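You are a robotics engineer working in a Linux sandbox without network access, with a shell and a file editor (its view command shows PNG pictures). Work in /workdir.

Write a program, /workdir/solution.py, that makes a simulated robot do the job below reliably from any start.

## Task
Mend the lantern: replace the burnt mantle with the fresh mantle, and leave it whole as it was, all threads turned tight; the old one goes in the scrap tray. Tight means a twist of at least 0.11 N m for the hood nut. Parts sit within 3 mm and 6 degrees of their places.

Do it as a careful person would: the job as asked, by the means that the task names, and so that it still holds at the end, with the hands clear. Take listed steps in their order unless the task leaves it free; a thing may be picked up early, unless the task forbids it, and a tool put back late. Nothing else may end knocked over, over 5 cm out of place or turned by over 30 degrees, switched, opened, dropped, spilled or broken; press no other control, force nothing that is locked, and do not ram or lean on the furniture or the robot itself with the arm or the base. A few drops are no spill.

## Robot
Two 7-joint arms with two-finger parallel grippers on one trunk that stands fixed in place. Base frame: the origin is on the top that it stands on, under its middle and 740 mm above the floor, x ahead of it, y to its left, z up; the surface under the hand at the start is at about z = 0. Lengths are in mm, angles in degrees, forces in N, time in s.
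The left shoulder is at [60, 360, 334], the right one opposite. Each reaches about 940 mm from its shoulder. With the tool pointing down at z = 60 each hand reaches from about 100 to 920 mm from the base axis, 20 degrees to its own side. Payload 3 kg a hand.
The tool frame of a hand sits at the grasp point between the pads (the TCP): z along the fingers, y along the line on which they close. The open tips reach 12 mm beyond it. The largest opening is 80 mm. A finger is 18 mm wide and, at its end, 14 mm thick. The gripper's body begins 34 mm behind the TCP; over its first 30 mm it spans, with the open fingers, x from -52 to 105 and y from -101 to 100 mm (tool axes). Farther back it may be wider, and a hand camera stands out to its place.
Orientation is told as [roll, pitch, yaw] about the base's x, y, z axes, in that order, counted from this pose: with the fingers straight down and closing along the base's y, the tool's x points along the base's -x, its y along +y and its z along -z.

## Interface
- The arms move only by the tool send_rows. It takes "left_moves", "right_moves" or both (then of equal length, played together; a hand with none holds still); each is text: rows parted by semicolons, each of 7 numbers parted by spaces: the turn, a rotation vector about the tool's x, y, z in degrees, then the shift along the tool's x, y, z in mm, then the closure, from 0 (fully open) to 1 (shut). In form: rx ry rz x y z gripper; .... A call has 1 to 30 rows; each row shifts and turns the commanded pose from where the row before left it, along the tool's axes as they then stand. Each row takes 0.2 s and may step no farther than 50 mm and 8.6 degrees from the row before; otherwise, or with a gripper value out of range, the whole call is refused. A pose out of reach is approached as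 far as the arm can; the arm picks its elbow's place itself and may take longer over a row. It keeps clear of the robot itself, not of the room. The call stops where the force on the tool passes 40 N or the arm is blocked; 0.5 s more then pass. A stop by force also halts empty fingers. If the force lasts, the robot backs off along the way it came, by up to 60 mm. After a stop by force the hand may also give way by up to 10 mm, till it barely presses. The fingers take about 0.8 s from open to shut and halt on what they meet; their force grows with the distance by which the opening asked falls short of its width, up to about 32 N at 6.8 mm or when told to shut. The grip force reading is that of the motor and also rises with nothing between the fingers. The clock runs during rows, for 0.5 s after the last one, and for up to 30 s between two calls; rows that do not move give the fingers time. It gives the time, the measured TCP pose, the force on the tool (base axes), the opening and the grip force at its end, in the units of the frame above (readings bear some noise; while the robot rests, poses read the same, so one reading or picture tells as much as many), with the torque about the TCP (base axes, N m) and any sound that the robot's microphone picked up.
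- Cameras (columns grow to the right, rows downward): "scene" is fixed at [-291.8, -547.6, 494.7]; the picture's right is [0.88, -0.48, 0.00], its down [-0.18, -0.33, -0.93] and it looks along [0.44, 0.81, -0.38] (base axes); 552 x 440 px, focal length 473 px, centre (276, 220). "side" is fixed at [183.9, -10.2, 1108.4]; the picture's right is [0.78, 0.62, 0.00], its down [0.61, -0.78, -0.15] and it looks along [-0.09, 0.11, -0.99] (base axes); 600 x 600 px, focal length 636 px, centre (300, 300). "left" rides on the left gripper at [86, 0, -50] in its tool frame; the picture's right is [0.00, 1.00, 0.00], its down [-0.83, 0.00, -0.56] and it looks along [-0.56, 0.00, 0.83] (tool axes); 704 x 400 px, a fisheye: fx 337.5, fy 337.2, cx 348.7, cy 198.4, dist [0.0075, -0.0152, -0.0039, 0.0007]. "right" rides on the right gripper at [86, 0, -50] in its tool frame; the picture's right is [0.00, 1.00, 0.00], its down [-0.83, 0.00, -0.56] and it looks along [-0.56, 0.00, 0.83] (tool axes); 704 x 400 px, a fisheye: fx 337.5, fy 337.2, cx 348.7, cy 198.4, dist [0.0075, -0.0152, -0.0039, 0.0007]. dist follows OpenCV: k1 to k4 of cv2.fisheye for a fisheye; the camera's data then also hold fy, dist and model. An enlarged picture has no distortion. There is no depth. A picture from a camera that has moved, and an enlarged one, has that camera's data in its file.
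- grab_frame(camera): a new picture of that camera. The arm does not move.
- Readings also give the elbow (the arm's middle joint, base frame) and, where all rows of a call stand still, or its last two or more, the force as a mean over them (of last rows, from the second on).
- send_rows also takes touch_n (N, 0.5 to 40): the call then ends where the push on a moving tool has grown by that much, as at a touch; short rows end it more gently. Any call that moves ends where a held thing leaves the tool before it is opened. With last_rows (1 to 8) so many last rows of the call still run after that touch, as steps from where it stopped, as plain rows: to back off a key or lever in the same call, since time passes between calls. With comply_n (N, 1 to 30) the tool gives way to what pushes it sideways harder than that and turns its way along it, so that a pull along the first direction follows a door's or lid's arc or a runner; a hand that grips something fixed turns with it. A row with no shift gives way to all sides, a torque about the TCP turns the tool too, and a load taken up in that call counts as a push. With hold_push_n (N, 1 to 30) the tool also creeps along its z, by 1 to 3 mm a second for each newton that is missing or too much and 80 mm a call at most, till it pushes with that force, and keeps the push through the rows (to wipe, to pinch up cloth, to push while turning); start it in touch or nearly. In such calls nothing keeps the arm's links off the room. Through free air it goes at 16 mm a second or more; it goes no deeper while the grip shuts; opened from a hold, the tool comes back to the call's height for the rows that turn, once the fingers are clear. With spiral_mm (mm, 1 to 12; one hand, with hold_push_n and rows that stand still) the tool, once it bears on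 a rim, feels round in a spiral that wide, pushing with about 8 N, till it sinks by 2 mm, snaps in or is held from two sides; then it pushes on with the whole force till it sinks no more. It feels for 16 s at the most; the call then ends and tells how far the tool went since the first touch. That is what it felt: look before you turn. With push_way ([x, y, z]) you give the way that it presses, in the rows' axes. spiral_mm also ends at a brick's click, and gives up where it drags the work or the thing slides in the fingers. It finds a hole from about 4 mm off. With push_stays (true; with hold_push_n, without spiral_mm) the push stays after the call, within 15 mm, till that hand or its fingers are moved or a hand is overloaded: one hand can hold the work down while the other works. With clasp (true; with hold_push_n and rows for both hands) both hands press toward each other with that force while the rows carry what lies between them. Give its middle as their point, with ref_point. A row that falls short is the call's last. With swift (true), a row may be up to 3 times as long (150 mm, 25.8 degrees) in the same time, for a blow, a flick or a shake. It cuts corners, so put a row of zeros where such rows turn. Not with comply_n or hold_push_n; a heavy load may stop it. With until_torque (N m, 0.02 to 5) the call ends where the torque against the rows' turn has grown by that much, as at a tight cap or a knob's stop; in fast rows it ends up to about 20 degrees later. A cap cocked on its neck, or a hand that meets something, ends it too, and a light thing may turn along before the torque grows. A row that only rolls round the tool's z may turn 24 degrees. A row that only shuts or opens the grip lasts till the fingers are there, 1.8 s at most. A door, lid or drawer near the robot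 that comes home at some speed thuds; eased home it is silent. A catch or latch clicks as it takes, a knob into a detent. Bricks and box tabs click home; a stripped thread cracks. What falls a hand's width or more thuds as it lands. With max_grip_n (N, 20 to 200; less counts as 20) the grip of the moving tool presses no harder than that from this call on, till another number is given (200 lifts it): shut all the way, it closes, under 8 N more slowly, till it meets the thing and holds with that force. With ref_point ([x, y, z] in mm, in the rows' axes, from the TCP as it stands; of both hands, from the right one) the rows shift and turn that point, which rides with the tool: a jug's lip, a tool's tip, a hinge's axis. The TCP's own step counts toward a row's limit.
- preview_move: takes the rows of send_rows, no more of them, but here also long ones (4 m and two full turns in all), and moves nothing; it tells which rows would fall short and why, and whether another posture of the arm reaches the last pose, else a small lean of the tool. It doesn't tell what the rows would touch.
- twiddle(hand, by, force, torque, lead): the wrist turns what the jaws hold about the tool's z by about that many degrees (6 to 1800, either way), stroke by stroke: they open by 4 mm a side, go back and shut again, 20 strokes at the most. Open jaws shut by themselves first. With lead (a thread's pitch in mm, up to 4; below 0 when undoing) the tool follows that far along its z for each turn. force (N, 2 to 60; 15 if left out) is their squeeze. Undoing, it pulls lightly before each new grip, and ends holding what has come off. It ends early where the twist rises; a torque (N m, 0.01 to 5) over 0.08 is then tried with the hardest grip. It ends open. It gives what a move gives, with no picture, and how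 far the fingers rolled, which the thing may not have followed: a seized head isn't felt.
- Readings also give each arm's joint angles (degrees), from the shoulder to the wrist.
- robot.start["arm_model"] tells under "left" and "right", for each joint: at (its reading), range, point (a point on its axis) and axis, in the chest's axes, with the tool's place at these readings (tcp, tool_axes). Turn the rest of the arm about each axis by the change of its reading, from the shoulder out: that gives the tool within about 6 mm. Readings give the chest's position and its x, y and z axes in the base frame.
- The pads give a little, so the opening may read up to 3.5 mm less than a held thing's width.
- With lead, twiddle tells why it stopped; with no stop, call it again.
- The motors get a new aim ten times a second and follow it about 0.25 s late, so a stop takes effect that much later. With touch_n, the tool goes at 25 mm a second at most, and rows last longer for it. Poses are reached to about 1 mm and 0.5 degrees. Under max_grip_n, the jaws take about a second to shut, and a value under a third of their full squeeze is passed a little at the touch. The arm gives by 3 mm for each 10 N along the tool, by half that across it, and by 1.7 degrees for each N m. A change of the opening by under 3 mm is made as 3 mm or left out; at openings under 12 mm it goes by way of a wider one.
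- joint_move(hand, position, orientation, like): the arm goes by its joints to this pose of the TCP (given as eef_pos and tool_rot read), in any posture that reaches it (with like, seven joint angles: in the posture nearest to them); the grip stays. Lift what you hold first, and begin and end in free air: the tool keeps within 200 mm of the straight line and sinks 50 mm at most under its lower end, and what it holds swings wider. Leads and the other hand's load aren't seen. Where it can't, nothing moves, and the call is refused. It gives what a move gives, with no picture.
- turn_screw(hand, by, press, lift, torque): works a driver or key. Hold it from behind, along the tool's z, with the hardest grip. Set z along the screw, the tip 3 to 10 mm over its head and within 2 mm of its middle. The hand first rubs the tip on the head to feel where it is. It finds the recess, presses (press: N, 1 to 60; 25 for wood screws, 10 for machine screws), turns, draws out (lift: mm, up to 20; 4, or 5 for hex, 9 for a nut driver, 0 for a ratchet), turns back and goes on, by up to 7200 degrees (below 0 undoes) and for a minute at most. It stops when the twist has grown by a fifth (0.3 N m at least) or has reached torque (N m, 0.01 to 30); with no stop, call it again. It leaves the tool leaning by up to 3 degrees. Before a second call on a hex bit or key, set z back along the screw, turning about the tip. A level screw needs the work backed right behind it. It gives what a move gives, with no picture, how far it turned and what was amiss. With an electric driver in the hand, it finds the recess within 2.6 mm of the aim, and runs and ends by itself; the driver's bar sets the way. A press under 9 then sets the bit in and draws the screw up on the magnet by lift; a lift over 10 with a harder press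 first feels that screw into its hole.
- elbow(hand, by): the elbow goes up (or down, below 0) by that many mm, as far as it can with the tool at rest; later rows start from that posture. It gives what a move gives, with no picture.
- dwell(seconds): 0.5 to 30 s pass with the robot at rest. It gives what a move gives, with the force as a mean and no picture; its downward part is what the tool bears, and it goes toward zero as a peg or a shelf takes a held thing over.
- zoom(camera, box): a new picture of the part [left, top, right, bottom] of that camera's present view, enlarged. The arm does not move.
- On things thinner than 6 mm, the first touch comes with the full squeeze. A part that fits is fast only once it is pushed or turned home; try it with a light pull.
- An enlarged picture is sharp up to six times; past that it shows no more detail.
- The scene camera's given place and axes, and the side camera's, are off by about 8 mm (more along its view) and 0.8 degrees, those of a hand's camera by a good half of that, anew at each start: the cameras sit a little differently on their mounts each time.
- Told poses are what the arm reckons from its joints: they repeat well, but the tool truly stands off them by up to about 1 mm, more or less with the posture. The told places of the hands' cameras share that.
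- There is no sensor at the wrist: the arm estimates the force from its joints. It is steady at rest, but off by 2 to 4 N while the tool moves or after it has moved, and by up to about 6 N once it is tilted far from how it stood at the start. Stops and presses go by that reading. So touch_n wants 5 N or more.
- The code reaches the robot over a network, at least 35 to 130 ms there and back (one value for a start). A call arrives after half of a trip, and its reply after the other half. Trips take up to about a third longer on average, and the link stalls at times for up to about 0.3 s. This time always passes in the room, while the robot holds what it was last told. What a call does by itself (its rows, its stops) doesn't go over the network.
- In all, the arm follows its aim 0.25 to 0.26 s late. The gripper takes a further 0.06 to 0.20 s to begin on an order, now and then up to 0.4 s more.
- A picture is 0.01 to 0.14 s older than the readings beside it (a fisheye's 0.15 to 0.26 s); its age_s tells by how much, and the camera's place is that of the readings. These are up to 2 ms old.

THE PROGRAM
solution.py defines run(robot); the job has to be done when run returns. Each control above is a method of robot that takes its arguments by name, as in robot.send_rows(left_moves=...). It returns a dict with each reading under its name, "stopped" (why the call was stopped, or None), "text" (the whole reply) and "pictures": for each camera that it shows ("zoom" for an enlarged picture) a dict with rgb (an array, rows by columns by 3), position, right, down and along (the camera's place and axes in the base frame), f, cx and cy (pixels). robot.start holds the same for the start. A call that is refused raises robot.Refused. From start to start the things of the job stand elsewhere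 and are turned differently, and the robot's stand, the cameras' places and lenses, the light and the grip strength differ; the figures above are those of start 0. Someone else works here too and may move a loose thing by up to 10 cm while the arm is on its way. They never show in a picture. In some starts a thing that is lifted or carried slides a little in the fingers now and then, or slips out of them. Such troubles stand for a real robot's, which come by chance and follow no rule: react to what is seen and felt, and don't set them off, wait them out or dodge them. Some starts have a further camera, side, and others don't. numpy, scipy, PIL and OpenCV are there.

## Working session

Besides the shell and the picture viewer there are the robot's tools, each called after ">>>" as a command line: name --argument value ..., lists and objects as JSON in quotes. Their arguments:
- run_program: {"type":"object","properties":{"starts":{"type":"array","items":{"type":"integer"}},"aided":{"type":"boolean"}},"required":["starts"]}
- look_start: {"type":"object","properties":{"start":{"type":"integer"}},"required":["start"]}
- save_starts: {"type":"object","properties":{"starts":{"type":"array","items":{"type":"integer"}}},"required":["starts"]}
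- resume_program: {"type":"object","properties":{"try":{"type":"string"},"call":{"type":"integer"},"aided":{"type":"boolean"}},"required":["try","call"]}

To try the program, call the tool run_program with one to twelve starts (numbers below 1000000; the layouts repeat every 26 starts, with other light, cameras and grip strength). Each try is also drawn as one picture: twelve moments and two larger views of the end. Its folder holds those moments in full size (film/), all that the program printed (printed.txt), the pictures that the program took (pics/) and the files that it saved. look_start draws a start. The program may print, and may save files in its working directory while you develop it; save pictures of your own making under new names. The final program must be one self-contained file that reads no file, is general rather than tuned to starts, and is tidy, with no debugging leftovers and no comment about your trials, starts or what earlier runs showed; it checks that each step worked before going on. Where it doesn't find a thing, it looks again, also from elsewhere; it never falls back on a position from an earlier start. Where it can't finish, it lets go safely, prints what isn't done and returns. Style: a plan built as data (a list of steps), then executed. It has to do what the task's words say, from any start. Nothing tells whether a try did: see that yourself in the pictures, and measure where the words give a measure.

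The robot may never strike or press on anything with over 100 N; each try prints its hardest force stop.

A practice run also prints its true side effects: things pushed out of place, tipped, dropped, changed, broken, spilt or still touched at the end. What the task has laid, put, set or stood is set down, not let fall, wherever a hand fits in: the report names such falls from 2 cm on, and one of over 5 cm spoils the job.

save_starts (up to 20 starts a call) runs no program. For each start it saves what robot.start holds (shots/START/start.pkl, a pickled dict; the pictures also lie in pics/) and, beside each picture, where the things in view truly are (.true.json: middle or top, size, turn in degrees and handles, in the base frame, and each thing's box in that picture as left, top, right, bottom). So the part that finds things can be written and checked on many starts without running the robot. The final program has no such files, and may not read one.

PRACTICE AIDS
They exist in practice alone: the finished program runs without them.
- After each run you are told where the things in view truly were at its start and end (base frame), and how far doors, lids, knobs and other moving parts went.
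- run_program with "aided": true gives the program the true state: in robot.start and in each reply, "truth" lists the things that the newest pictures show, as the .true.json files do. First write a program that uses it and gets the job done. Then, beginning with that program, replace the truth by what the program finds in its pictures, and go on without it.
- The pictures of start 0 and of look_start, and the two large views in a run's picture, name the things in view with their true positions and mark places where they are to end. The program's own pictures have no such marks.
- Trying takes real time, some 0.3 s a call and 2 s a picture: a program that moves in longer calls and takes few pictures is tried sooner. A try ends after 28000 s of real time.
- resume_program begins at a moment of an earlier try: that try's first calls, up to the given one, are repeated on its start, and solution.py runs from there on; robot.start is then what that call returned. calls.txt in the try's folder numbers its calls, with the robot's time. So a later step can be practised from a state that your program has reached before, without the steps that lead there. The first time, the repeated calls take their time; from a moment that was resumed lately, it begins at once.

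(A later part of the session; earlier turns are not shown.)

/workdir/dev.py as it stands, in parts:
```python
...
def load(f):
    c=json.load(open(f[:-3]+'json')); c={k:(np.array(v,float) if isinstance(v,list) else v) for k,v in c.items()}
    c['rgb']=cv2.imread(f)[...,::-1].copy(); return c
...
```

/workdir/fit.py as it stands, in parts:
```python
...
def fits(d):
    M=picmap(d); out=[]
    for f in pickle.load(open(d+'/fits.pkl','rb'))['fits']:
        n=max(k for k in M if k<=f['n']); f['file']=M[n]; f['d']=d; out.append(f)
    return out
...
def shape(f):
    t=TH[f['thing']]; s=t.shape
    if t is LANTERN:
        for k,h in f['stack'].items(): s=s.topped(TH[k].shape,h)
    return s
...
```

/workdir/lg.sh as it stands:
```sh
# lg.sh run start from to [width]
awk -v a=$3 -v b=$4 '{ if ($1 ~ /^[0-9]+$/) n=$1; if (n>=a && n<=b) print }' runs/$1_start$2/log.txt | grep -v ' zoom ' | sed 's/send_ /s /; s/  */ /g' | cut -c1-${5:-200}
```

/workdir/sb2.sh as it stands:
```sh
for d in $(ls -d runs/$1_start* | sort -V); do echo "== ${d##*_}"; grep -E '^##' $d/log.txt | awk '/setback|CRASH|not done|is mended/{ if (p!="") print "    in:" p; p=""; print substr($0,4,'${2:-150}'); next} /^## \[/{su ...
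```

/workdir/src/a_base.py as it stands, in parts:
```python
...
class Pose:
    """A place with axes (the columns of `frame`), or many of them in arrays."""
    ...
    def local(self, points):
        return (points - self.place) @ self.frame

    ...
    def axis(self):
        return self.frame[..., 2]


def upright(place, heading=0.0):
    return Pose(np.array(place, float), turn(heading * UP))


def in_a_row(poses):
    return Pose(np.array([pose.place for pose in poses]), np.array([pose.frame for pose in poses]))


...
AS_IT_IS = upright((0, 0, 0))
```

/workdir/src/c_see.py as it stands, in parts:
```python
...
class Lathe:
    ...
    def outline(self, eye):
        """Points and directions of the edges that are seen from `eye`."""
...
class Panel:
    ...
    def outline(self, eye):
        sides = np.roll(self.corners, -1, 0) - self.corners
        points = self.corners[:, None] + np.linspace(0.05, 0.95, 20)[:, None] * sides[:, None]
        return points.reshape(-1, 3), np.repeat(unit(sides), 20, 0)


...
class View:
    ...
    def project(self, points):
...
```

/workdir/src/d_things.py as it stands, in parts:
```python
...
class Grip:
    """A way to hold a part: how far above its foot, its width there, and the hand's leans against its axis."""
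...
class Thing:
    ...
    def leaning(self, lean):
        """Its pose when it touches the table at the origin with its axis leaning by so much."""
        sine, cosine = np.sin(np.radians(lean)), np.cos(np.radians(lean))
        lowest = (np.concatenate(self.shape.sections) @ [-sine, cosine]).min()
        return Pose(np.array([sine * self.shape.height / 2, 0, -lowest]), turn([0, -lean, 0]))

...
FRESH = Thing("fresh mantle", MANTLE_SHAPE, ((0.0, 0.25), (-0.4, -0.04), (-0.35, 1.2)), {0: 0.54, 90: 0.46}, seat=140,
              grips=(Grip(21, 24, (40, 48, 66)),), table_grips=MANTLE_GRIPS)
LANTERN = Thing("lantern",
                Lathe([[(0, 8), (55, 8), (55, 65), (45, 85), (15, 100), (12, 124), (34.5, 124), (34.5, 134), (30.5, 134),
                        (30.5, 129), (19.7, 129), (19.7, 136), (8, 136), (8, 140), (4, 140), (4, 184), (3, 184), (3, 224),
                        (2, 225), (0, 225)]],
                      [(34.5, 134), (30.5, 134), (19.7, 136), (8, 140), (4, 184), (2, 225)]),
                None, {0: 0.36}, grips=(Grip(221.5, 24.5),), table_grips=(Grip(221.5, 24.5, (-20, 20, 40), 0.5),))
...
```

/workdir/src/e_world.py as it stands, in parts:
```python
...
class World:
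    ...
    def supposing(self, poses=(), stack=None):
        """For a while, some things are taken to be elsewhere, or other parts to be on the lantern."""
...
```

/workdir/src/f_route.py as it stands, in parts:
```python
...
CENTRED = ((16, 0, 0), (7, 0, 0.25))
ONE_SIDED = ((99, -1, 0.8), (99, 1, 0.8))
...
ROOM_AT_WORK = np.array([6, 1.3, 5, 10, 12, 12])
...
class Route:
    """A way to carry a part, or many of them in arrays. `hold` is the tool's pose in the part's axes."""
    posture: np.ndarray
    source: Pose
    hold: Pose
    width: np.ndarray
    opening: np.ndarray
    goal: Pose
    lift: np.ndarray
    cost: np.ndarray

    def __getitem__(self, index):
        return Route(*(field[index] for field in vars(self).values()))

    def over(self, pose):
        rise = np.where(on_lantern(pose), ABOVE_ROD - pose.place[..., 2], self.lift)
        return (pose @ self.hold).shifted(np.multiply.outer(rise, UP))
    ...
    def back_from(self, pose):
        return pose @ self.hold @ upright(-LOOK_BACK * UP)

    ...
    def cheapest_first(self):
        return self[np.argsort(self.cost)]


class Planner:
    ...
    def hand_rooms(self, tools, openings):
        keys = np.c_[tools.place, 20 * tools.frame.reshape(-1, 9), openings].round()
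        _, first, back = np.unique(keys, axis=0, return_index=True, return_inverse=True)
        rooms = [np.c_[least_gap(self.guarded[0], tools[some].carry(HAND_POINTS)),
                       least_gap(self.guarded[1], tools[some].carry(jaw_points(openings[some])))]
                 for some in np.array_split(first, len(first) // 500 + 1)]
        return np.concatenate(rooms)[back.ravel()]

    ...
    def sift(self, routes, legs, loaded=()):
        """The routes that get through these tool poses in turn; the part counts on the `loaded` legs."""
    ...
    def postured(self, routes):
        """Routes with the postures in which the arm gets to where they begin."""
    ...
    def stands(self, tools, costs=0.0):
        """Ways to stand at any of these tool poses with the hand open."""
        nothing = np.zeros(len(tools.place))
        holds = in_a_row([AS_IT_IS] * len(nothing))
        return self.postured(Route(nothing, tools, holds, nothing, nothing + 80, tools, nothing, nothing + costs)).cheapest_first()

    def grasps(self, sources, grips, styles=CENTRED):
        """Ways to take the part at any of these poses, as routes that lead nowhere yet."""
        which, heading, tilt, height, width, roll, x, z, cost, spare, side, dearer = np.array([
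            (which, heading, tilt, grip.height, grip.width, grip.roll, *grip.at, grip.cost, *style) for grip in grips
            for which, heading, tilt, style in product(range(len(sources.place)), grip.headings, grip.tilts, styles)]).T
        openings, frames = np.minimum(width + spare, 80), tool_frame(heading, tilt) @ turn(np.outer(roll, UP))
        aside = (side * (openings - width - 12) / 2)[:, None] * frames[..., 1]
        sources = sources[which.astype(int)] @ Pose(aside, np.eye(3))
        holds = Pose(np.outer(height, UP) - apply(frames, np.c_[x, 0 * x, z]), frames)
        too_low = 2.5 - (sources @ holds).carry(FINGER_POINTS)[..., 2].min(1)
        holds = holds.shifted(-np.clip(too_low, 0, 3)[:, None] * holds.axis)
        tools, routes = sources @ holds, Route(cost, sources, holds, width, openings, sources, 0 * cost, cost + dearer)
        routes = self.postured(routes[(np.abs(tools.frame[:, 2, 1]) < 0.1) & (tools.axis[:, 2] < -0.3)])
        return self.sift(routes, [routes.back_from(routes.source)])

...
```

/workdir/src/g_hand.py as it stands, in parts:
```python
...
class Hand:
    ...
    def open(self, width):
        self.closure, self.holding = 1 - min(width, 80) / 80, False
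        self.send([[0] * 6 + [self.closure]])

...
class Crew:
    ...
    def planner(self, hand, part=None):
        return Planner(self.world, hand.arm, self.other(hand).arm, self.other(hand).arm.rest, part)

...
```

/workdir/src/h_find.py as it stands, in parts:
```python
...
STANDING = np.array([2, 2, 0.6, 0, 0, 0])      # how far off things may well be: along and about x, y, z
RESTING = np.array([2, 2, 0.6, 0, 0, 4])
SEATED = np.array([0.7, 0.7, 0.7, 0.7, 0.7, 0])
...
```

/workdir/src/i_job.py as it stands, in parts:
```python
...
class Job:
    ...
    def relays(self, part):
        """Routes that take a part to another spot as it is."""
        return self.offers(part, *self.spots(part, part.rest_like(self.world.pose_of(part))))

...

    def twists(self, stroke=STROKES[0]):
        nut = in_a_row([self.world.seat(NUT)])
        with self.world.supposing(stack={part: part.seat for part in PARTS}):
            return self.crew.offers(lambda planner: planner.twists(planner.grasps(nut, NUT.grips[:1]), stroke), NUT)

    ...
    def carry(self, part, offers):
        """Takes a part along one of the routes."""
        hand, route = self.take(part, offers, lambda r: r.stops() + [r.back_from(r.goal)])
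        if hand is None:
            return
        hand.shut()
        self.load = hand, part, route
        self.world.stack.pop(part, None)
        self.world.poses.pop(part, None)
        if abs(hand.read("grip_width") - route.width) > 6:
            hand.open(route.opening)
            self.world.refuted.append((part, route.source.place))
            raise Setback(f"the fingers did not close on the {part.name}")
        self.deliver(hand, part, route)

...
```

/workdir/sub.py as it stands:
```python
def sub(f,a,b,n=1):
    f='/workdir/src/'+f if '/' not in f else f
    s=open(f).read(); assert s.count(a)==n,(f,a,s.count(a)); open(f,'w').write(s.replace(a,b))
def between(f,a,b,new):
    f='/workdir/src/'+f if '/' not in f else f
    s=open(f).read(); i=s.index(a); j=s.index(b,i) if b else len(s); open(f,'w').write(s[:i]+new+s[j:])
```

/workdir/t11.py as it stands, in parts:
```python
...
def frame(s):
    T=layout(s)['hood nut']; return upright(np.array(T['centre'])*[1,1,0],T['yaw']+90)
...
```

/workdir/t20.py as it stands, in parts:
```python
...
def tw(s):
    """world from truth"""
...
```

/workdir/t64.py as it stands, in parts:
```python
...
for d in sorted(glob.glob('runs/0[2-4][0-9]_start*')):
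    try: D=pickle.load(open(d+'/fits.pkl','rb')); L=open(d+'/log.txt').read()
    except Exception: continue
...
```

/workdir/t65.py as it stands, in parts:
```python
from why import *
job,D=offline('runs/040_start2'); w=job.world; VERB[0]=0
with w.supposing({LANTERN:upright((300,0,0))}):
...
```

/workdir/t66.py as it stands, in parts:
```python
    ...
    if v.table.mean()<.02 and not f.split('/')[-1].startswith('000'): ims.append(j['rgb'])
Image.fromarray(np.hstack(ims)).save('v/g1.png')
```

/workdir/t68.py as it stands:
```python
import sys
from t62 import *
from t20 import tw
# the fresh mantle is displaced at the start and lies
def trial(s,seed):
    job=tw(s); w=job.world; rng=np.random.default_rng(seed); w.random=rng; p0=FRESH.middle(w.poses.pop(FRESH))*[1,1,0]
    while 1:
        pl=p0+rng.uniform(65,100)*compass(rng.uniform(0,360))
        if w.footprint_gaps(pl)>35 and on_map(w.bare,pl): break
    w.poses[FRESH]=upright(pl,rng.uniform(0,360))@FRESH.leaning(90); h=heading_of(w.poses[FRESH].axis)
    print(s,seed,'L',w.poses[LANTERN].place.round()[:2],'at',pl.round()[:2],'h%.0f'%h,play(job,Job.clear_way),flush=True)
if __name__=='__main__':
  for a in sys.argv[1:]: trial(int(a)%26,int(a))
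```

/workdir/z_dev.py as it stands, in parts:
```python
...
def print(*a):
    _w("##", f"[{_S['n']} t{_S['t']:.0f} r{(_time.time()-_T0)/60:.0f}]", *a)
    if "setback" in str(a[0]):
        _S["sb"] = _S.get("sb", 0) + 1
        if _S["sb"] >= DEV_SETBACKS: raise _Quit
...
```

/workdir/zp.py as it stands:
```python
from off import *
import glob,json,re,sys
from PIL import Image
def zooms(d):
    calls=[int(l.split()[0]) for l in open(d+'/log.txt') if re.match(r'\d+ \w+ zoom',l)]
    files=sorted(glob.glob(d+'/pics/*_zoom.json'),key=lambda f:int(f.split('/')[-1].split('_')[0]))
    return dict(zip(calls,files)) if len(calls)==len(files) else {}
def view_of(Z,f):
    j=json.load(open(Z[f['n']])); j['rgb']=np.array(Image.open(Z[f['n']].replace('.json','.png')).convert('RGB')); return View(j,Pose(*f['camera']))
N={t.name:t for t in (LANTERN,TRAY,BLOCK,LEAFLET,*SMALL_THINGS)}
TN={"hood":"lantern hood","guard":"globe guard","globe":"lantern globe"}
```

```bash
cd /workdir; ./sb2.sh 041 150 | grep -v -B1 'injected drop' | grep -v 'injected\|withdraw\|^--' | head -70; grep -n 'burnt mantle in' runs/041_start32/log.txt runs/041_start45/log.txt | head -3; cat /tmp/m0.txt /tmp/m1.txt | wc -l; grep -h FAIL /tmp/m0.txt /tmp/m1.txt
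```

```text
== start19
    in: take off the nut
    in: put on the globe
    in: put on the nut
[514 t822 r24]   setback: the right arm stopped: stopped in row 10 (right hand): the held thing left the tool; the commanded pose is now the measured 
[755 t1101 r32] the lantern is mended
== start27
    in: take off the guard
[308 t461 r14]   setback: the right arm stopped: stopped in row 7 (right hand): the held thing left the tool; the commanded pose is now the measured o
    in: take off the globe
    in: put on the hood
[454 t717 r21]   setback: the right arm stopped: stopped in row 4 (right hand): the held thing left the tool; the commanded pose is now the measured o
    in: put on the nut
[822 t1189 r36] the lantern is mended
== start29
    in: take off the hood
    in: put the burnt mantle in the scrap tray
[418 t593 r19]   setback: the burnt mantle is not where it was expected
[780 t1106 r34] the lantern is mended
== start31
    in: put on the guard
    in: put on the hood
[752 t1154 r35] the lantern is mended
== start32
    in: take off the hood
    in: put the burnt mantle in the scrap tray
[387 t607 r17]   setback: the left arm stopped: stopped in row 3 (left hand): the held thing left the tool; the commanded pose is now the measured one
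[417 t662 r19]   setback: the fingers did not close on the burnt mantle
[496 t748 r23]   setback: the fingers met something on their way to the burnt mantle
[503 t766 r24]   setback: the fingers met something on their way to the burnt mantle
[517 t803 r25]   setback: the scrap tray is not where it was expected
== start33
    in: take off the hood
    in: put the burnt mantle in the scrap tray
    in: put on the hood
[482 t800 r26]   setback: the left arm stopped: stopped in row 6 (left hand): the held thing left the tool; the commanded pose is now the measured one
[761 t1137 r35] the lantern is mended
== start39
    in: put on the guard
    in: put on the hood
[745 t1058 r32] the lantern is mended
== start41
    in: take off the guard
    in: put on the fresh mantle
    in: put on the hood
[522 t850 r24]   setback: the left arm stopped: stopped in row 7 (left hand): the held thing left the tool; the commanded pose is now the measured one
[792 t1197 r34] the lantern is mended
== start42
    in: clear the way for the fresh mantle
[112 t217 r7]   setback: the left arm stopped: stopped in row 12 (left hand): the held thing left the tool; the commanded pose is now the measured one
    in: take off the globe
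    in: put on the hood
[551 t975 r27]   setback: the right arm stopped: stopped in row 10 (right hand): the held thing left the tool; the commanded pose is now the measured 
    in: put on the nut
[624 t1129 r32]   setback: the right arm stopped: stopped in row 18 (right hand): the held thing left the tool; the commanded pose is now the measured
[882 t1453 r41] the lantern is mended
== start43
    in: take off the hood
    in: put the burnt mantle in the scrap tray
[761 t1094 r34] the lantern is mended
== start45
    in: take off the hood
    in: put the burnt mantle in the scrap tray
[445 t723 r26]   setback: the left arm stopped: stopped in row 1 (left hand): the force on the tool passed its limit at 65 N (the readings are from af
[590 t928 r33]   setback: the burnt mantle was not found
[728 t1081 r38]   setback: the burnt mantle was not found
[862 t1224 r43]   setback: the burnt mantle was not found
[993 t1366 r47]   setback: the burnt mantle was not found
== start46
    in: calibrate the right camera
runs/041_start32/log.txt:424:## [342 t536 r15] put the burnt mantle in the scrap tray
runs/041_start45/log.txt:465:## [375 t578 r18] put the burnt mantle in the scrap tray
81
2 54 L [190. 150.] at [140. 276.] h175 FAIL there is no room to work in 30s
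4 56 L [170. 113.] at [132. 268.] h38 FAIL there is no room to work in 44s
3 29 L [190.  50.] at [166. 330.] h7 FAIL there is no room to work in 62s
```

```bash
cd /workdir; ./lg.sh 041 32 378 420 215 | grep -v 'joint t\|score 0.[012]'; echo; ./lg.sh 041 45 420 450 215 | grep -v 'joint t\|score 0.[012]'; ./sb2.sh 041 150 | sed -n '/start46/,$p'
```

```text
380 left s t598 r1 (264.5,-319.4,90.3) h314 t21 F (3.6,-1.6,-0.5) M (0.02,0.65,-0.03) w40.0 q (44,73,54,55,-40,88,-139) 
381 left preview_move every row is in reach
 route left of 12 cost 3.25 src (247,-301,-1) goal (252,-395,3) open 40 h314 t21 lift 70.0
 fit 382 fresh mantle foot (247.0,-300.7,-1.6) ax (0.00,0.00,1.00) yaw-6 moved (-0.5,0.7,-0.4) score 0.59 ERR (-1.0,2.3,-1.6) tilt0
383 left s t599 r1 (264.4,-318.9,90.6) h314 t21 F (4.0,-2.2,0.5) M (0.01,0.66,0.02) w40.0 q (44,73,54,56,-40,88,-139) 
384 left s t602 r14 {'touch_n': 8} (248.1,-301.4,28.7) h314 t21 F (2.8,-1.9,0.0) M (-0.02,0.47,-0.04) w40.0 q (41,75,52,66,-42,79,-137) 
385 left s t604 r1 {'max_grip_n': 20} (248.0,-301.4,28.7) h314 t21 F (2.7,-1.9,0.2) M (-0.02,0.47,-0.03) w24.4 q (41,75,52,66,-42,79,-137) 
386 left s t606 r6 (248.5,-301.8,98.9) h314 t21 F (1.2,-1.5,-2.4) M (-0.02,0.29,-0.24) w24.4 q (40,69,55,67,-39,84,-136) 
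387 left s t607 r10 (248.7,-324.5,100.2) h330 t21 F (2.1,-1.4,-0.5) M (-0.05,0.50,-0.16) w0.0 q (41,71,55,62,-37,82,-123) stopped in row 3 (left hand): the held thing left the tool; the commanded pose is now the mea
## [387 t607 r17] setback: the left arm stopped: stopped in row 3 (left hand): the held thing left the tool; the commanded pose is now the measured one
388 left s t608 r1 (248.9,-324.4,100.0) h330 t21 F (2.2,-1.2,-0.6) M (-0.06,0.51,-0.13) w11.8 q (41,71,55,62,-37,82,-123) 
389 left s t613 r19 {'touch_n': 7} (262.9,-333.2,142.3) h330 t21 F (1.4,0.0,-2.4) M (-0.15,0.38,-0.12) w11.8 q (43,70,56,55,-35,88,-125) 
 route right of 6 cost 0.34 src (249,-324,270) goal (249,-324,270) open 80 h200 t34 lift 0.0
398 right grab_frame 
 fit 409 fresh mantle foot (250.6,-307.3,-0.4) ax (0.00,0.00,1.00) yaw2 moved (-0.0,0.3,-0.6) score 0.43 ERR (1.6,1.7,-0.4) tilt0
411 right s t650 r1 (296.2,-340.5,77.8) h167 t49 F (-0.6,1.2,1.6) M (-0.23,0.02,-0.20) w79.9 q (11,12,-12,152,12,65,1) 
412 right preview_move every row is in reach
 route right of 12 cost 4.46 src (246,-329,-0) goal (265,-413,3) open 80 h167 t49 lift 70.0
 fit 413 fresh mantle foot (248.5,-307.4,-1.1) ax (0.00,0.00,1.00) yaw2 moved (-0.1,-0.1,-0.7) score 0.49 ERR (-0.5,1.6,-1.1) tilt0
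414 right s t652 r1 (294.8,-340.4,77.4) h167 t50 F (-2.3,0.6,1.3) M (-0.14,0.01,-0.11) w79.9 q (11,12,-12,152,12,66,1) 
415 right s t655 r14 {'touch_n': 8} (245.9,-329.2,34.1) h167 t49 F (-0.7,0.6,1.1) M (-0.31,0.09,-0.07) w79.9 q (12,17,-9,159,18,54,-2) 
416 right s t660 r1 {'max_grip_n': 20} (245.9,-329.8,34.9) h167 t49 F (-1.2,2.2,5.9) M (-0.44,0.18,0.28) w36.6 q (12,17,-9,159,17,54,-1) 
417 right s t662 r1 (246.2,-329.9,34.9) h167 t49 F (-2.3,1.1,1.8) M (-0.30,-0.15,0.01) w79.5 q (12,17,-9,159,17,54,-1) 
## [417 t662 r19] setback: the fingers did not close on the burnt mantle
418 right s t667 r19 {'touch_n': 7} (278.7,-337.5,64.2) h167 t49 F (-1.4,3.6,1.1) M (-0.38,-0.04,0.07) w79.5 q (11,13,-11,155,14,62,1) 
 route right of 6 cost 0.37 src (246,-330,270) goal (246,-330,270) open 80 h180 t34 lift 0.0
420 right grab_frame 

420 left s t678 r13 {'touch_n': 8} (340.1,262.0,15.0) h22 t0 F (0.1,-1.3,0.0) M (0.16,0.11,-0.06) w79.9 q (38,27,-32,150,-114,-16,-34) 
421 left s t681 r1 {'max_grip_n': 20} (340.0,261.5,15.4) h22 t1 F (-1.1,-0.5,-0.9) M (-0.02,-0.09,-0.16) w20.5 q (39,28,-33,149,-114,-17,-33) 
422 left s t682 r3 (340.1,261.6,45.1) h22 t0 F (-0.5,0.3,-4.3) M (-0.08,0.00,-0.14) w20.5 q (53,26,-45,149,-123,-22,-22) 
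423 left s t684 r6 (274.8,391.1,46.3) h360 t0 F (0.0,-1.1,-1.9) M (0.16,0.12,0.07) w20.5 q (3,13,-26,162,-135,-8,-68) 
 fit 424 fresh mantle foot (234.8,391.0,39.2) ax (0.99,-0.00,0.11) yaw-173 moved (-7.0,-0.2,-2.8) score 0.31 ERR (-2.3,-1.0,-1.6) tilt91
425 left s t686 r1 (281.4,390.3,46.6) h0 t6 F (-2.4,-1.7,-2.7) M (0.18,0.00,-0.16) w20.5 q (21,22,-40,155,-138,-19,-58) 
426 left s t689 r15 {'touch_n': 6} (282.3,389.6,14.3) h0 t6 F (0.0,-0.5,-1.3) M (-0.02,0.03,-0.04) w20.5 q (7,26,-27,154,-131,-14,-67) stopped in row 15 (left hand): the force on the tool changed by as much as was a
427 left s t691 r1 (282.2,389.6,14.2) h0 t6 F (0.1,-0.6,-1.9) M (-0.03,0.01,-0.07) w79.9 q (7,26,-27,154,-131,-13,-67) 
428 left s t692 r6 (288.3,390.9,79.8) h0 t6 F (0.5,0.2,-4.0) M (-0.17,0.18,-0.04) w79.9 q (34,18,-51,153,-147,-25,-48) 
 fit 429 fresh mantle foot (239.7,392.4,2.4) ax (0.99,0.04,0.13) yaw-133 moved (-4.6,-0.6,-10.4) score 0.36 ERR (-3.5,0.2,-7.1) tilt90
431 left s t701 r1 (266.1,372.0,82.2) h2 t0 F (0.8,-0.5,-1.3) M (-0.01,0.13,-0.08) w79.9 q (44,9,-57,161,-152,-16,-39) 
432 left preview_move every row is in reach
 route left of 12 cost 4.46 src (245,371,13) goal (377,320,16) open 80 h2 t0 lift 70.0
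 fit 433 fresh mantle foot (240.5,390.6,7.7) ax (0.99,0.11,-0.04) yaw1 moved (-3.1,-1.6,-4.2) score 0.46 ERR (-2.6,-0.2,-5.0) tilt90
434 left s t704 r1 (266.3,371.4,80.3) h4 t0 F (-0.3,-2.1,-1.0) M (0.17,-0.04,0.02) w79.9 q (43,9,-57,161,-150,-15,-39) 
435 left s t707 r13 {'touch_n': 8} (265.8,371.3,15.2) h4 t0 F (-0.3,-1.0,-0.1) M (0.06,0.15,-0.12) w79.9 q (-22,19,2,162,-136,0,-60) 
436 left s t710 r1 {'max_grip_n': 20} (266.6,371.5,15.8) h4 t0 F (-1.4,-0.9,-1.8) M (0.26,-0.09,-0.01) w24.1 q (-22,19,1,162,-136,0,-61) 
437 left s t711 r6 (265.0,371.0,86.2) h4 t0 F (-1.1,0.3,-2.6) M (-0.07,-0.15,-0.11) w24.1 q (57,11,-72,163,-145,-17,-44) 
438 left s t714 r10 (387.5,301.9,90.0) h300 t0 F (-1.2,-0.4,-3.0) M (-0.02,-0.12,0.00) w24.1 q (43,23,-41,138,-148,-28,-85) 
 fit 439 scrap tray foot (411.1,298.2,-0.8) ax (0.00,0.00,1.00) yaw33 moved (-0.5,0.1,-0.3) score 0.51 ERR (2.1,-3.8,-0.8) tilt0
440 left s t715 r1 (387.8,294.9,90.1) h299 t0 F (0.2,0.6,-1.4) M (-0.12,0.32,0.06) w24.1 q (44,23,-41,138,-148,-28,-84) 
 fit 441 fresh mantle foot (377.6,313.4,84.9) ax (0.49,-0.87,0.04) yaw95 moved (0.1,0.2,-1.2) score 0.47 ERR (-0.1,-0.1,-1.4) tilt90
442 left s t716 r1 (386.7,293.5,90.1) h299 t2 F (0.5,0.6,-1.3) M (-0.03,0.28,-0.04) w24.1 q (48,24,-43,137,-150,-28,-80) 
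443 left s t717 r1 (386.6,294.6,65.9) h299 t3 F (-0.4,-0.8,-1.3) M (0.06,0.16,0.10) w24.1 q (44,27,-39,137,-147,-26,-84) 
444 left s t722 r20 {'touch_n': 6} (387.4,294.4,20.2) h299 t3 F (1.3,-0.8,-1.0) M (0.28,0.09,-0.13) w24.1 q (35,32,-30,136,-141,-21,-90) stopped in row 20 (left hand): the force on the tool changed by as much as was
445 left s t723 r1 (388.5,294.4,23.8) h299 t2 F (1.7,-1.1,0.5) M (0.08,0.23,0.06) w72.0 q (34,32,-30,136,-141,-22,-90) stopped in row 1 (left hand): the force on the tool passed its limit at 65 N (the readings are f
## [445 t723 r26] setback: the left arm stopped: stopped in row 1 (left hand): the force on the tool passed its limit at 65 N (the readings are from after the stop); the commanded pose is now the measured one
446 left s t727 r18 {'touch_n': 7} (388.4,292.3,68.1) h299 t2 F (-1.2,1.6,-3.8) M (-0.20,-0.09,-0.14) w76.3 q (44,27,-39,136,-147,-27,-83) 
== start46
    in: calibrate the right camera
[50 t110 r3]   setback: the right arm did not get to its posture: None
    in: take off the nut
[297 t446 r14]   setback: injected drop
    in: put on the globe
[416 t658 r19]   setback: injected drop
    in: put on the hood
[480 t774 r21]   setback: the left arm stopped: stopped in row 4 (left hand): the held thing left the tool; the commanded pose is now the measured one
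    in: withdraw the hands
[733 t1096 r31] the lantern is mended
```

```bash
cd /workdir; cat > e.py <<'E'
from sub import *
sub('f_route.py','''    width: np.ndarray
    opening: np.ndarray
''','''    width: np.ndarray
    gape: np.ndarray          # the opening with which the hand comes to the part
    opening: np.ndarray       # and that with which it lets go
''')
sub('f_route.py','''Route(nothing, tools, holds, nothing, nothing + 80, tools, nothing, nothing + costs)).cheapest_first()''',
'''routes).cheapest_first()''')
sub('f_route.py','''        holds = in_a_row([AS_IT_IS] * len(nothing))
''','''        routes = Route(nothing, tools, in_a_row([AS_IT_IS] * len(nothing)), nothing, nothing + 80, nothing + 80, tools, nothing,
                       nothing + costs)
''')
between('f_route.py','''        tools, routes = sources @ holds, Route(cost''','''    def twists(''','''        tools, routes = sources @ holds, Route(cost, sources, holds, width, openings, openings, sources, 0 * cost, cost + dearer)
        routes = self.postured(routes[(np.abs(tools.frame[:, 2, 1]) < 0.1) & (tools.axis[:, 2] < -0.3)])
        for share in (0, 0.5):
            shutting = routes.width + share * (routes.gape - routes.width)
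            routes = routes[self.hand_rooms(routes.source @ routes.hold, shutting)[:, 1] > ROOM_AT_WORK[1]]
        routes = self.sift(routes, [routes.back_from(routes.source)])
        return replace(routes, opening=np.minimum(routes.gape, routes.width + CENTRED[0][0]))

''')
sub('g_hand.py','hand.open(route.opening)','hand.open(route.gape)')
sub('i_job.py','''            hand.open(route.opening)
            self.world.refuted''','''            hand.open(route.gape)
            self.world.refuted''')
E
python3 e.py; cat > t69.py <<'E'
from zp import *
import cv2
ims=[]
for d,ns in (('runs/041_start45',(424,429,433,441)),('runs/040_start19',(480,485)),('runs/040_start2',(125,155))):
    D=pickle.load(open(d+'/fits.pkl','rb')); Z=zooms(d)
    for n in ns:
        f=[f for f in D['fits'] if f['n']==n][0]; t=FRESH
        v=view_of(Z,f); p=Pose(*f['pose']); pts,dr=t.shape.outline(p.local(v.camera.place)); px=v.project(p.carry(pts))
        im=v.rgb.astype(np.uint8).copy(); lo=np.maximum(px.min(0)-50,0).astype(int); hi=(px.max(0)+50).astype(int)
        k=400/max(hi-lo); cr=cv2.resize(im[lo[1]:hi[1],lo[0]:hi[0]],None,fx=k,fy=k,interpolation=cv2.INTER_CUBIC); cr=np.clip(cr*1.6,0,255).astype(np.uint8)
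        for q in (px-lo+.5)*k: cv2.circle(cr,tuple(q.astype(int)),1,(255,0,0),-1)
        o=np.zeros((400,400,3),np.uint8); o[:cr.shape[0],:cr.shape[1]]=cr[:400,:400]; cv2.putText(o,f"{d[-2:]} {f['n']} {f['score']:.2f}",(5,20),0,.6,(255,255,0),2); ims.append(o)
while len(ims)%4: ims.append(np.zeros((400,400,3),np.uint8))
Image.fromarray(np.vstack([np.hstack(ims[i:i+4]) for i in range(0,len(ims),4)])).save('v/g1.png')
E
OMP_NUM_THREADS=1 python3 t69.py
```

```text
(no output)
```

View /workdir/v/g1.png

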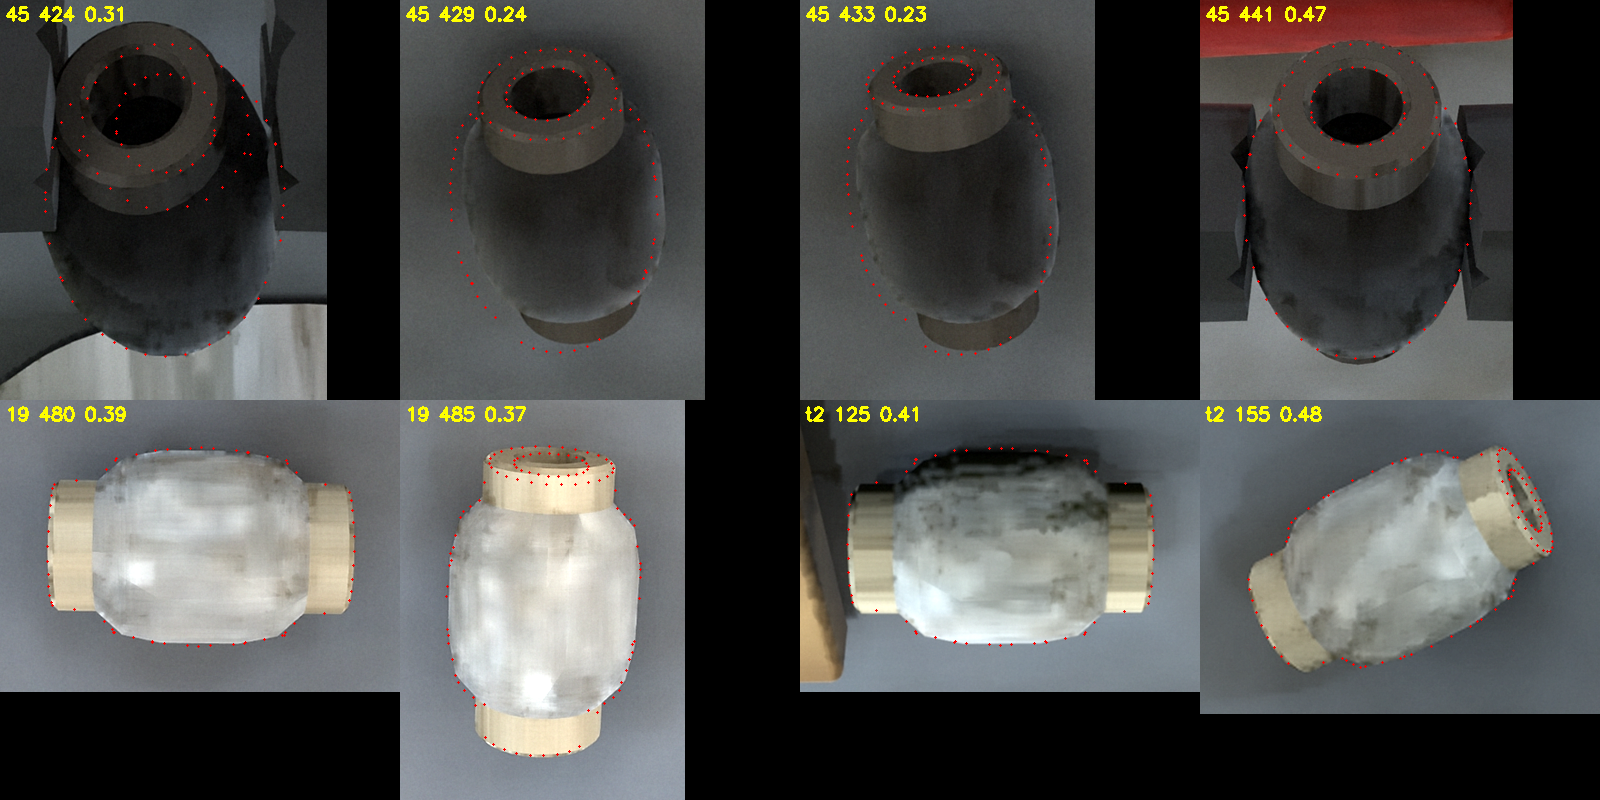

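```bash
cd /workdir; cat /tmp/m0.txt /tmp/m1.txt | wc -l; grep -h FAIL /tmp/m0.txt /tmp/m1.txt; pgrep -f t68.py; python3 - <<'E'
from sub import *
sub('h_find.py','RESTING = np.array([2, 2, 0.6, 0, 0, 4])','RESTING = np.array([2, 2, 0.6, 0, 0, 6])')
E
cat > t70.py <<'E'
import sys
from t62 import *
from t20 import tw
def world(s,pl,h):
    job=tw(s); w=job.world; w.poses[FRESH]=upright((*pl,0),h+180)@FRESH.leaning(90); return job
base=FRESH.table_grips
H5=tuple(range(0,360,5))
opts={'base':(), 'end5':(Grip(19,38,(90,),1,H5,90,(0,10)),), 'side':tuple(Grip(19,27,tuple(range(50,131,10)),1.5,roll=r) for r in(-30,30)),
 'endskew':tuple(Grip(19,41,tuple(range(70,111,10)),1.5,H5,r,(0,10)) for r in(72,108))}
for s,pl,h in ((2,(134,264),56),(2,(140,276),175),(4,(132,268),38),(3,(166,330),7)):
    out=[]
    for k,g in opts.items():
        FRESH.table_grips=base+g; job=world(s,pl,h); w=job.world; src=w.poses[FRESH]; S=in_a_row([src,src@FRESH.reversed]); r=[]
        for L in (w.poses[LANTERN],upright((300,0,0))):
          with w.supposing({LANTERN:L}):
            r.append('/'.join(str(len(job.crew.planner(hd,FRESH).grasps(S,FRESH.grips+FRESH.table_grips,CENTRED+ONE_SIDED).cost)) for hd in job.crew.hands)+':%d'%len(job.relays(FRESH)))
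        out.append(k+' '+' '.join(r))
    print(s,pl,h,' | '.join(out),flush=True)
E
OMP_NUM_THREADS=1 python3 t70.py
```

```text
81
2 54 L [190. 150.] at [140. 276.] h175 FAIL there is no room to work in 30s
4 56 L [170. 113.] at [132. 268.] h38 FAIL there is no room to work in 44s
3 29 L [190.  50.] at [166. 330.] h7 FAIL there is no room to work in 62s
12612
12613
2 (134, 264) 56 base 0/0:0 0/0:0 | end5 0/0:0 0/0:0 | side 0/0:0 0/0:0 | endskew 0/0:0 0/0:0
2 (140, 276) 175 base 0/0:0 0/0:0 | end5 0/0:0 0/0:0 | side 0/0:0 0/0:0 | endskew 0/0:0 0/0:0
4 (132, 268) 38 base 0/0:0 0/0:0 | end5 0/0:0 0/0:0 | side 0/0:0 0/0:0 | endskew 0/0:0 0/0:0
3 (166, 330) 7 base 0/0:0 0/0:0 | end5 0/0:0 0/0:0 | side 0/0:0 0/0:0 | endskew 0/0:0 0/0:0
```

```bash
cd /workdir; for a in "27 454" "33 482" "41 522" "42 551" "46 480"; do set -- $a; echo "== $1"; ./lg.sh 041 $1 $(($2-5)) $2 175 | grep -v 'joint t\|preview\|setback'; done; cat /tmp/m0.txt /tmp/m1.txt | wc -l
```

```text
== 27
 fit 449 hood foot (411.7,89.9,0.0) ax (0.00,0.00,1.00) yaw-30 moved (0.2,1.4,-0.7) score 0.54 ERR (-0.3,0.9,0.0) tilt0
 fit 449 hood foot (406.8,81.3,22.7) ax (-0.00,-0.00,-1.00) yaw-30 moved (-0.7,0.8,-0.0) score 0.19 ERR (-5.2,-7.7,0.7) tilt0
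450 right s t709 r1 (411.4,90.6,87.9) h230 t0 F (-1.6,0.4,2.0) M (0.01,-0.14,-0.03) w49.6 q (4,39,48,120,-45,42,32) 
451 right s t712 r14 {'touch_n': 8} (412.4,88.9,21.5) h230 t0 F (-0.9,-1.4,3.1) M (0.07,0.09,0.16) w49.6 q (10,46,40,117,-51,36,35) 
452 right s t714 r1 {'max_grip_n': 20} (412.5,88.9,21.5) h230 t0 F (-0.9,-1.4,2.9) M (0.06,0.09,0.17) w32.6 q (10,46,40,117,-51,36,35) 
453 right s t716 r6 (411.7,89.0,92.5) h230 t0 F (1.1,-0.8,2.6) M (-0.04,0.18,-0.16) w32.6 q (3,38,49,120,-45,42,32) 
454 right s t717 r11 (337.9,100.9,153.0) h241 t0 F (0.1,-1.3,2.2) M (0.23,0.09,0.04) w17.6 q (-2,29,61,128,-38,44,24) stopped in row 4 (right hand): the held thing left the to
== 33
 route left of 12 cost 2.30 src (353,-39,-0) goal (309,109,187) open 50 h150 t0 lift 70.0
 fit 478 hood foot (354.1,-38.5,-0.3) ax (0.00,0.00,1.00) yaw0 moved (1.0,0.9,0.1) score 0.53 ERR (1.1,0.5,-0.3) tilt0
 fit 478 hood foot (346.8,-33.7,20.9) ax (0.00,-0.00,-1.00) yaw0 moved (-0.2,-0.4,-0.6) score 0.15 ERR (-6.2,5.3,-1.1) tilt0
479 left s t793 r1 (354.6,-38.3,87.1) h150 t0 F (0.1,0.5,1.6) M (-0.10,0.07,0.16) w51.2 q (92,22,-35,137,28,27,4) 
480 left s t796 r13 {'touch_n': 8} (354.4,-38.9,21.5) h150 t0 F (0.5,-0.1,2.6) M (-0.01,0.08,0.09) w51.2 q (83,32,-24,134,37,21,-3) 
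481 left s t798 r1 {'max_grip_n': 20} (354.5,-38.9,21.6) h150 t0 F (0.5,0.1,3.0) M (0.00,0.10,0.09) w33.5 q (83,32,-24,134,38,21,-3) 
482 left s t800 r6 (353.8,-38.3,92.8) h150 t0 F (0.6,1.0,0.3) M (-0.07,0.04,0.01) w27.8 q (92,21,-36,137,26,28,5) stopped in row 6 (left hand): the held thing left the tool; t
== 41
 fit 517 hood foot (381.4,29.6,0.3) ax (0.00,0.00,1.00) yaw0 moved (-0.1,0.1,0.4) score 0.56 ERR (0.4,-0.4,0.3) tilt0
 fit 517 hood foot (375.1,32.8,21.8) ax (0.00,-0.00,-1.00) yaw0 moved (1.7,1.3,-0.2) score 0.23 ERR (-5.9,2.8,-0.2) tilt0
518 left s t841 r1 (380.7,29.8,87.9) h160 t0 F (0.2,-0.5,-0.5) M (-0.20,0.10,0.15) w51.1 q (36,14,9,145,-6,22,30) 
519 left s t845 r14 {'touch_n': 8} (381.1,29.6,22.7) h160 t0 F (-1.1,-0.9,-1.4) M (-0.08,-0.07,0.10) w51.1 q (39,25,5,142,-10,13,33) 
520 left s t846 r1 {'max_grip_n': 20} (380.5,29.2,23.3) h160 t0 F (-0.9,0.0,-0.8) M (-0.24,-0.04,-0.07) w33.0 q (39,25,6,142,-9,14,33) 
521 left s t848 r6 (381.4,30.1,92.7) h160 t0 F (-0.9,-0.6,-1.0) M (-0.13,-0.04,-0.15) w33.0 q (36,13,9,145,-5,23,29) 
522 left s t850 r10 (302.7,-34.1,197.5) h160 t1 F (0.7,-0.3,-0.7) M (-0.18,0.11,-0.02) w28.6 q (42,-2,17,144,0,38,38) stopped in row 7 (left hand): the held thing left the too
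== 42
 fit 546 hood foot (411.2,-179.0,0.2) ax (0.00,0.00,1.00) yaw0 moved (0.9,0.4,0.8) score 0.56 ERR (1.2,-0.0,0.2) tilt0
 fit 546 hood foot (405.5,-185.5,21.3) ax (0.00,-0.00,-1.00) yaw0 moved (-0.8,-0.1,-0.1) score 0.19 ERR (-4.5,-6.5,-0.7) tilt0
547 right s t965 r1 (411.5,-178.7,88.1) h220 t0 F (-1.8,0.5,0.3) M (-0.01,0.04,-0.17) w49.5 q (-46,20,64,154,-46,25,21) 
548 right s t969 r14 {'touch_n': 8} (410.8,-178.7,21.6) h220 t0 F (-0.5,-0.7,2.3) M (0.07,0.09,0.06) w49.5 q (-27,30,41,148,-67,21,36) 
549 right s t970 r1 {'max_grip_n': 20} (410.8,-178.8,21.7) h220 t0 F (-0.7,-0.8,2.5) M (0.08,0.09,0.06) w33.4 q (-27,30,41,148,-67,21,36) 
550 right s t972 r6 (411.6,-179.4,93.1) h220 t0 F (-0.7,-0.3,-1.1) M (-0.04,0.10,-0.18) w33.4 q (-48,18,67,154,-44,25,18) 
551 right s t975 r18 (322.8,14.7,180.8) h220 t0 F (0.9,-2.2,0.0) M (0.39,0.24,-0.04) w8.8 q (-38,15,91,144,-24,39,32) stopped in row 10 (right hand): the held thing left the t
== 46
 route left of 6 cost 1.83 src (379,28,0) goal (242,-149,187) open 50 h180 t0 lift 70.0
 fit 476 hood foot (377.8,28.5,0.1) ax (0.00,0.00,1.00) yaw0 moved (1.0,0.1,-0.4) score 0.61 ERR (0.8,-0.5,0.1) tilt0
 fit 476 hood foot (371.0,28.8,21.8) ax (0.00,-0.00,-1.00) yaw0 moved (0.2,0.4,-0.6) score 0.26 ERR (-6.0,-0.2,-0.2) tilt0
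477 left s t768 r1 (378.0,27.8,88.5) h180 t0 F (-1.1,-0.9,0.5) M (0.04,-0.10,-0.09) w49.5 q (11,16,32,144,-22,23,62) 
478 left s t771 r14 {'touch_n': 8} (377.9,28.1,21.8) h180 t0 F (0.3,-0.5,0.7) M (-0.01,0.06,-0.09) w49.5 q (20,27,20,141,-34,16,70) 
479 left s t773 r1 {'max_grip_n': 20} (377.7,28.0,21.8) h181 t0 F (0.8,-0.8,0.7) M (0.06,0.10,-0.09) w33.6 q (20,27,20,141,-33,16,71) 
480 left s t774 r6 (377.8,29.8,68.0) h180 t0 F (0.0,-0.8,-1.5) M (0.13,0.04,-0.12) w21.3 q (14,20,28,144,-25,21,64) stopped in row 4 (left hand): the held thing left the tool;
94
```

```bash
pkill -f t68.py; cd /workdir; ls; wc -l src/*.py; cat mk.sh; cat sb2.sh; cat lg.sh; cat t33.py | head -60
```

```text
dev.py
e.py
ex1.py
fit.py
lay.py
lg.sh
lib0.py
log.sh
mk.sh
mont.py
off.py
p.sh
pics
runs
sb.sh
sb2.sh
shots
show.py
solution.py
src
src_bak034
src_bak036
src_bak039
start0
sub.py
summ.py
t1.py
t10.py
t11.py
t12.py
t13.py
t14.py
t15.py
t16.py
t17.py
t18.py
t19.py
t2.py
t20.py
t21.py
t22.py
t23.py
t24.py
t25.py
t26.py
t27.py
t28.py
t29.py
t3.py
t30.py
t31.py
t32.py
t33.py
t34.py
t35.py
t36.py
t37.py
t38.py
t39.py
t4.py
t40.py
t41.py
t42.py
t43.py
t44.py
t45.py
t46.py
t47.py
t48.py
t49.py
t5.py
t50.py
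t51.py
t52.py
t53.py
t54.py
t55.py
t56.py
t57.py
t58.py
t59.py
t6.py
t60.py
t61.py
t62.py
t63.py
t64.py
t65.py
t66.py
t67.py
t68.py
t69.py
t7.py
t70.py
t8.py
t9.py
v
why.py
z_dev.py
zp.py
   148 src/a_base.py
   128 src/b_arm.py
   200 src/c_see.py
   127 src/d_things.py
   191 src/e_world.py
   219 src/f_route.py
   212 src/g_hand.py
   260 src/h_find.py
   502 src/i_job.py
  1987 total
cd /workdir; (cat src/*.py; cat z_dev.py; echo "DEV_STEPS = ${1:-0}; DEV_SETBACKS = ${2:-99}"; echo "$3") > solution.py; python3 -c "exec(open('/workdir/solution.py').read().replace('open(\"log.txt\"','open(\"/tmp/log.txt\"'))" && echo ok
for d in $(ls -d runs/$1_start* | sort -V); do echo "== ${d##*_}"; grep -E '^##' $d/log.txt | awk '/setback|CRASH|not done|is mended/{ if (p!="") print "    in:" p; p=""; print substr($0,4,'${2:-150}'); next} /^## \[/{sub(/^## \[[^]]*\]/,""); p=$0}'; done
# lg.sh run start from to [width]
awk -v a=$3 -v b=$4 '{ if ($1 ~ /^[0-9]+$/) n=$1; if (n>=a && n<=b) print }' runs/$1_start$2/log.txt | grep -v ' zoom ' | sed 's/send_ /s /; s/  */ /g' | cut -c1-${5:-200}
from t20 import *
def sim(s,seed=0):
    job=tw(s); w=job.world; w.random=np.random.default_rng(seed); log=[]; t=time.time()
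    job.finder.need=lambda p:None
    def carry(part,offers):
        if not offers: raise NoWay('x')
        h,r=offers[0]; log.append('%s:%s%.1f'%(part.name[:5],h.name[0],r.cost)+('/o80' if r.opening>79 else '')+('' if on_lantern(r.goal) else '>%d,%d'%tuple(r.goal.place[:2])))
        w.stack.pop(part,None); w.poses.pop(part,None)
        if on_lantern(r.goal): w.stack[part]=part.seat
        else: w.poses[part]=r.goal
    def shift(pl):
        of=job.lantern_moves(pl)
        if not of: raise NoWay('x')
        log.append('SHIFT%d,%d'%tuple((pl-w.poses[LANTERN].place)[:2])); w.poses[LANTERN]=upright(pl)
    job.carry,job.shift_lantern=carry,shift
    try:
        for what,step,*a in PLAN[5:-1]:
            if step in(Job.unscrew,Job.tighten): log.append('tw'+best(job.twists())); continue
            step(job,*a)
            if step is Job.clear_way:
                log.append('[%.0fs]'%(time.time()-t))
                if SHORT: break
    except Setback as e: log.append('FAIL '+str(e))
    print(s,' '.join(log),'%.0fs'%(time.time()-t),flush=True)
SHORT=int(sys.argv[1])
for s in sys.argv[2:]: sim(int(s)%26,int(s)//26)
```

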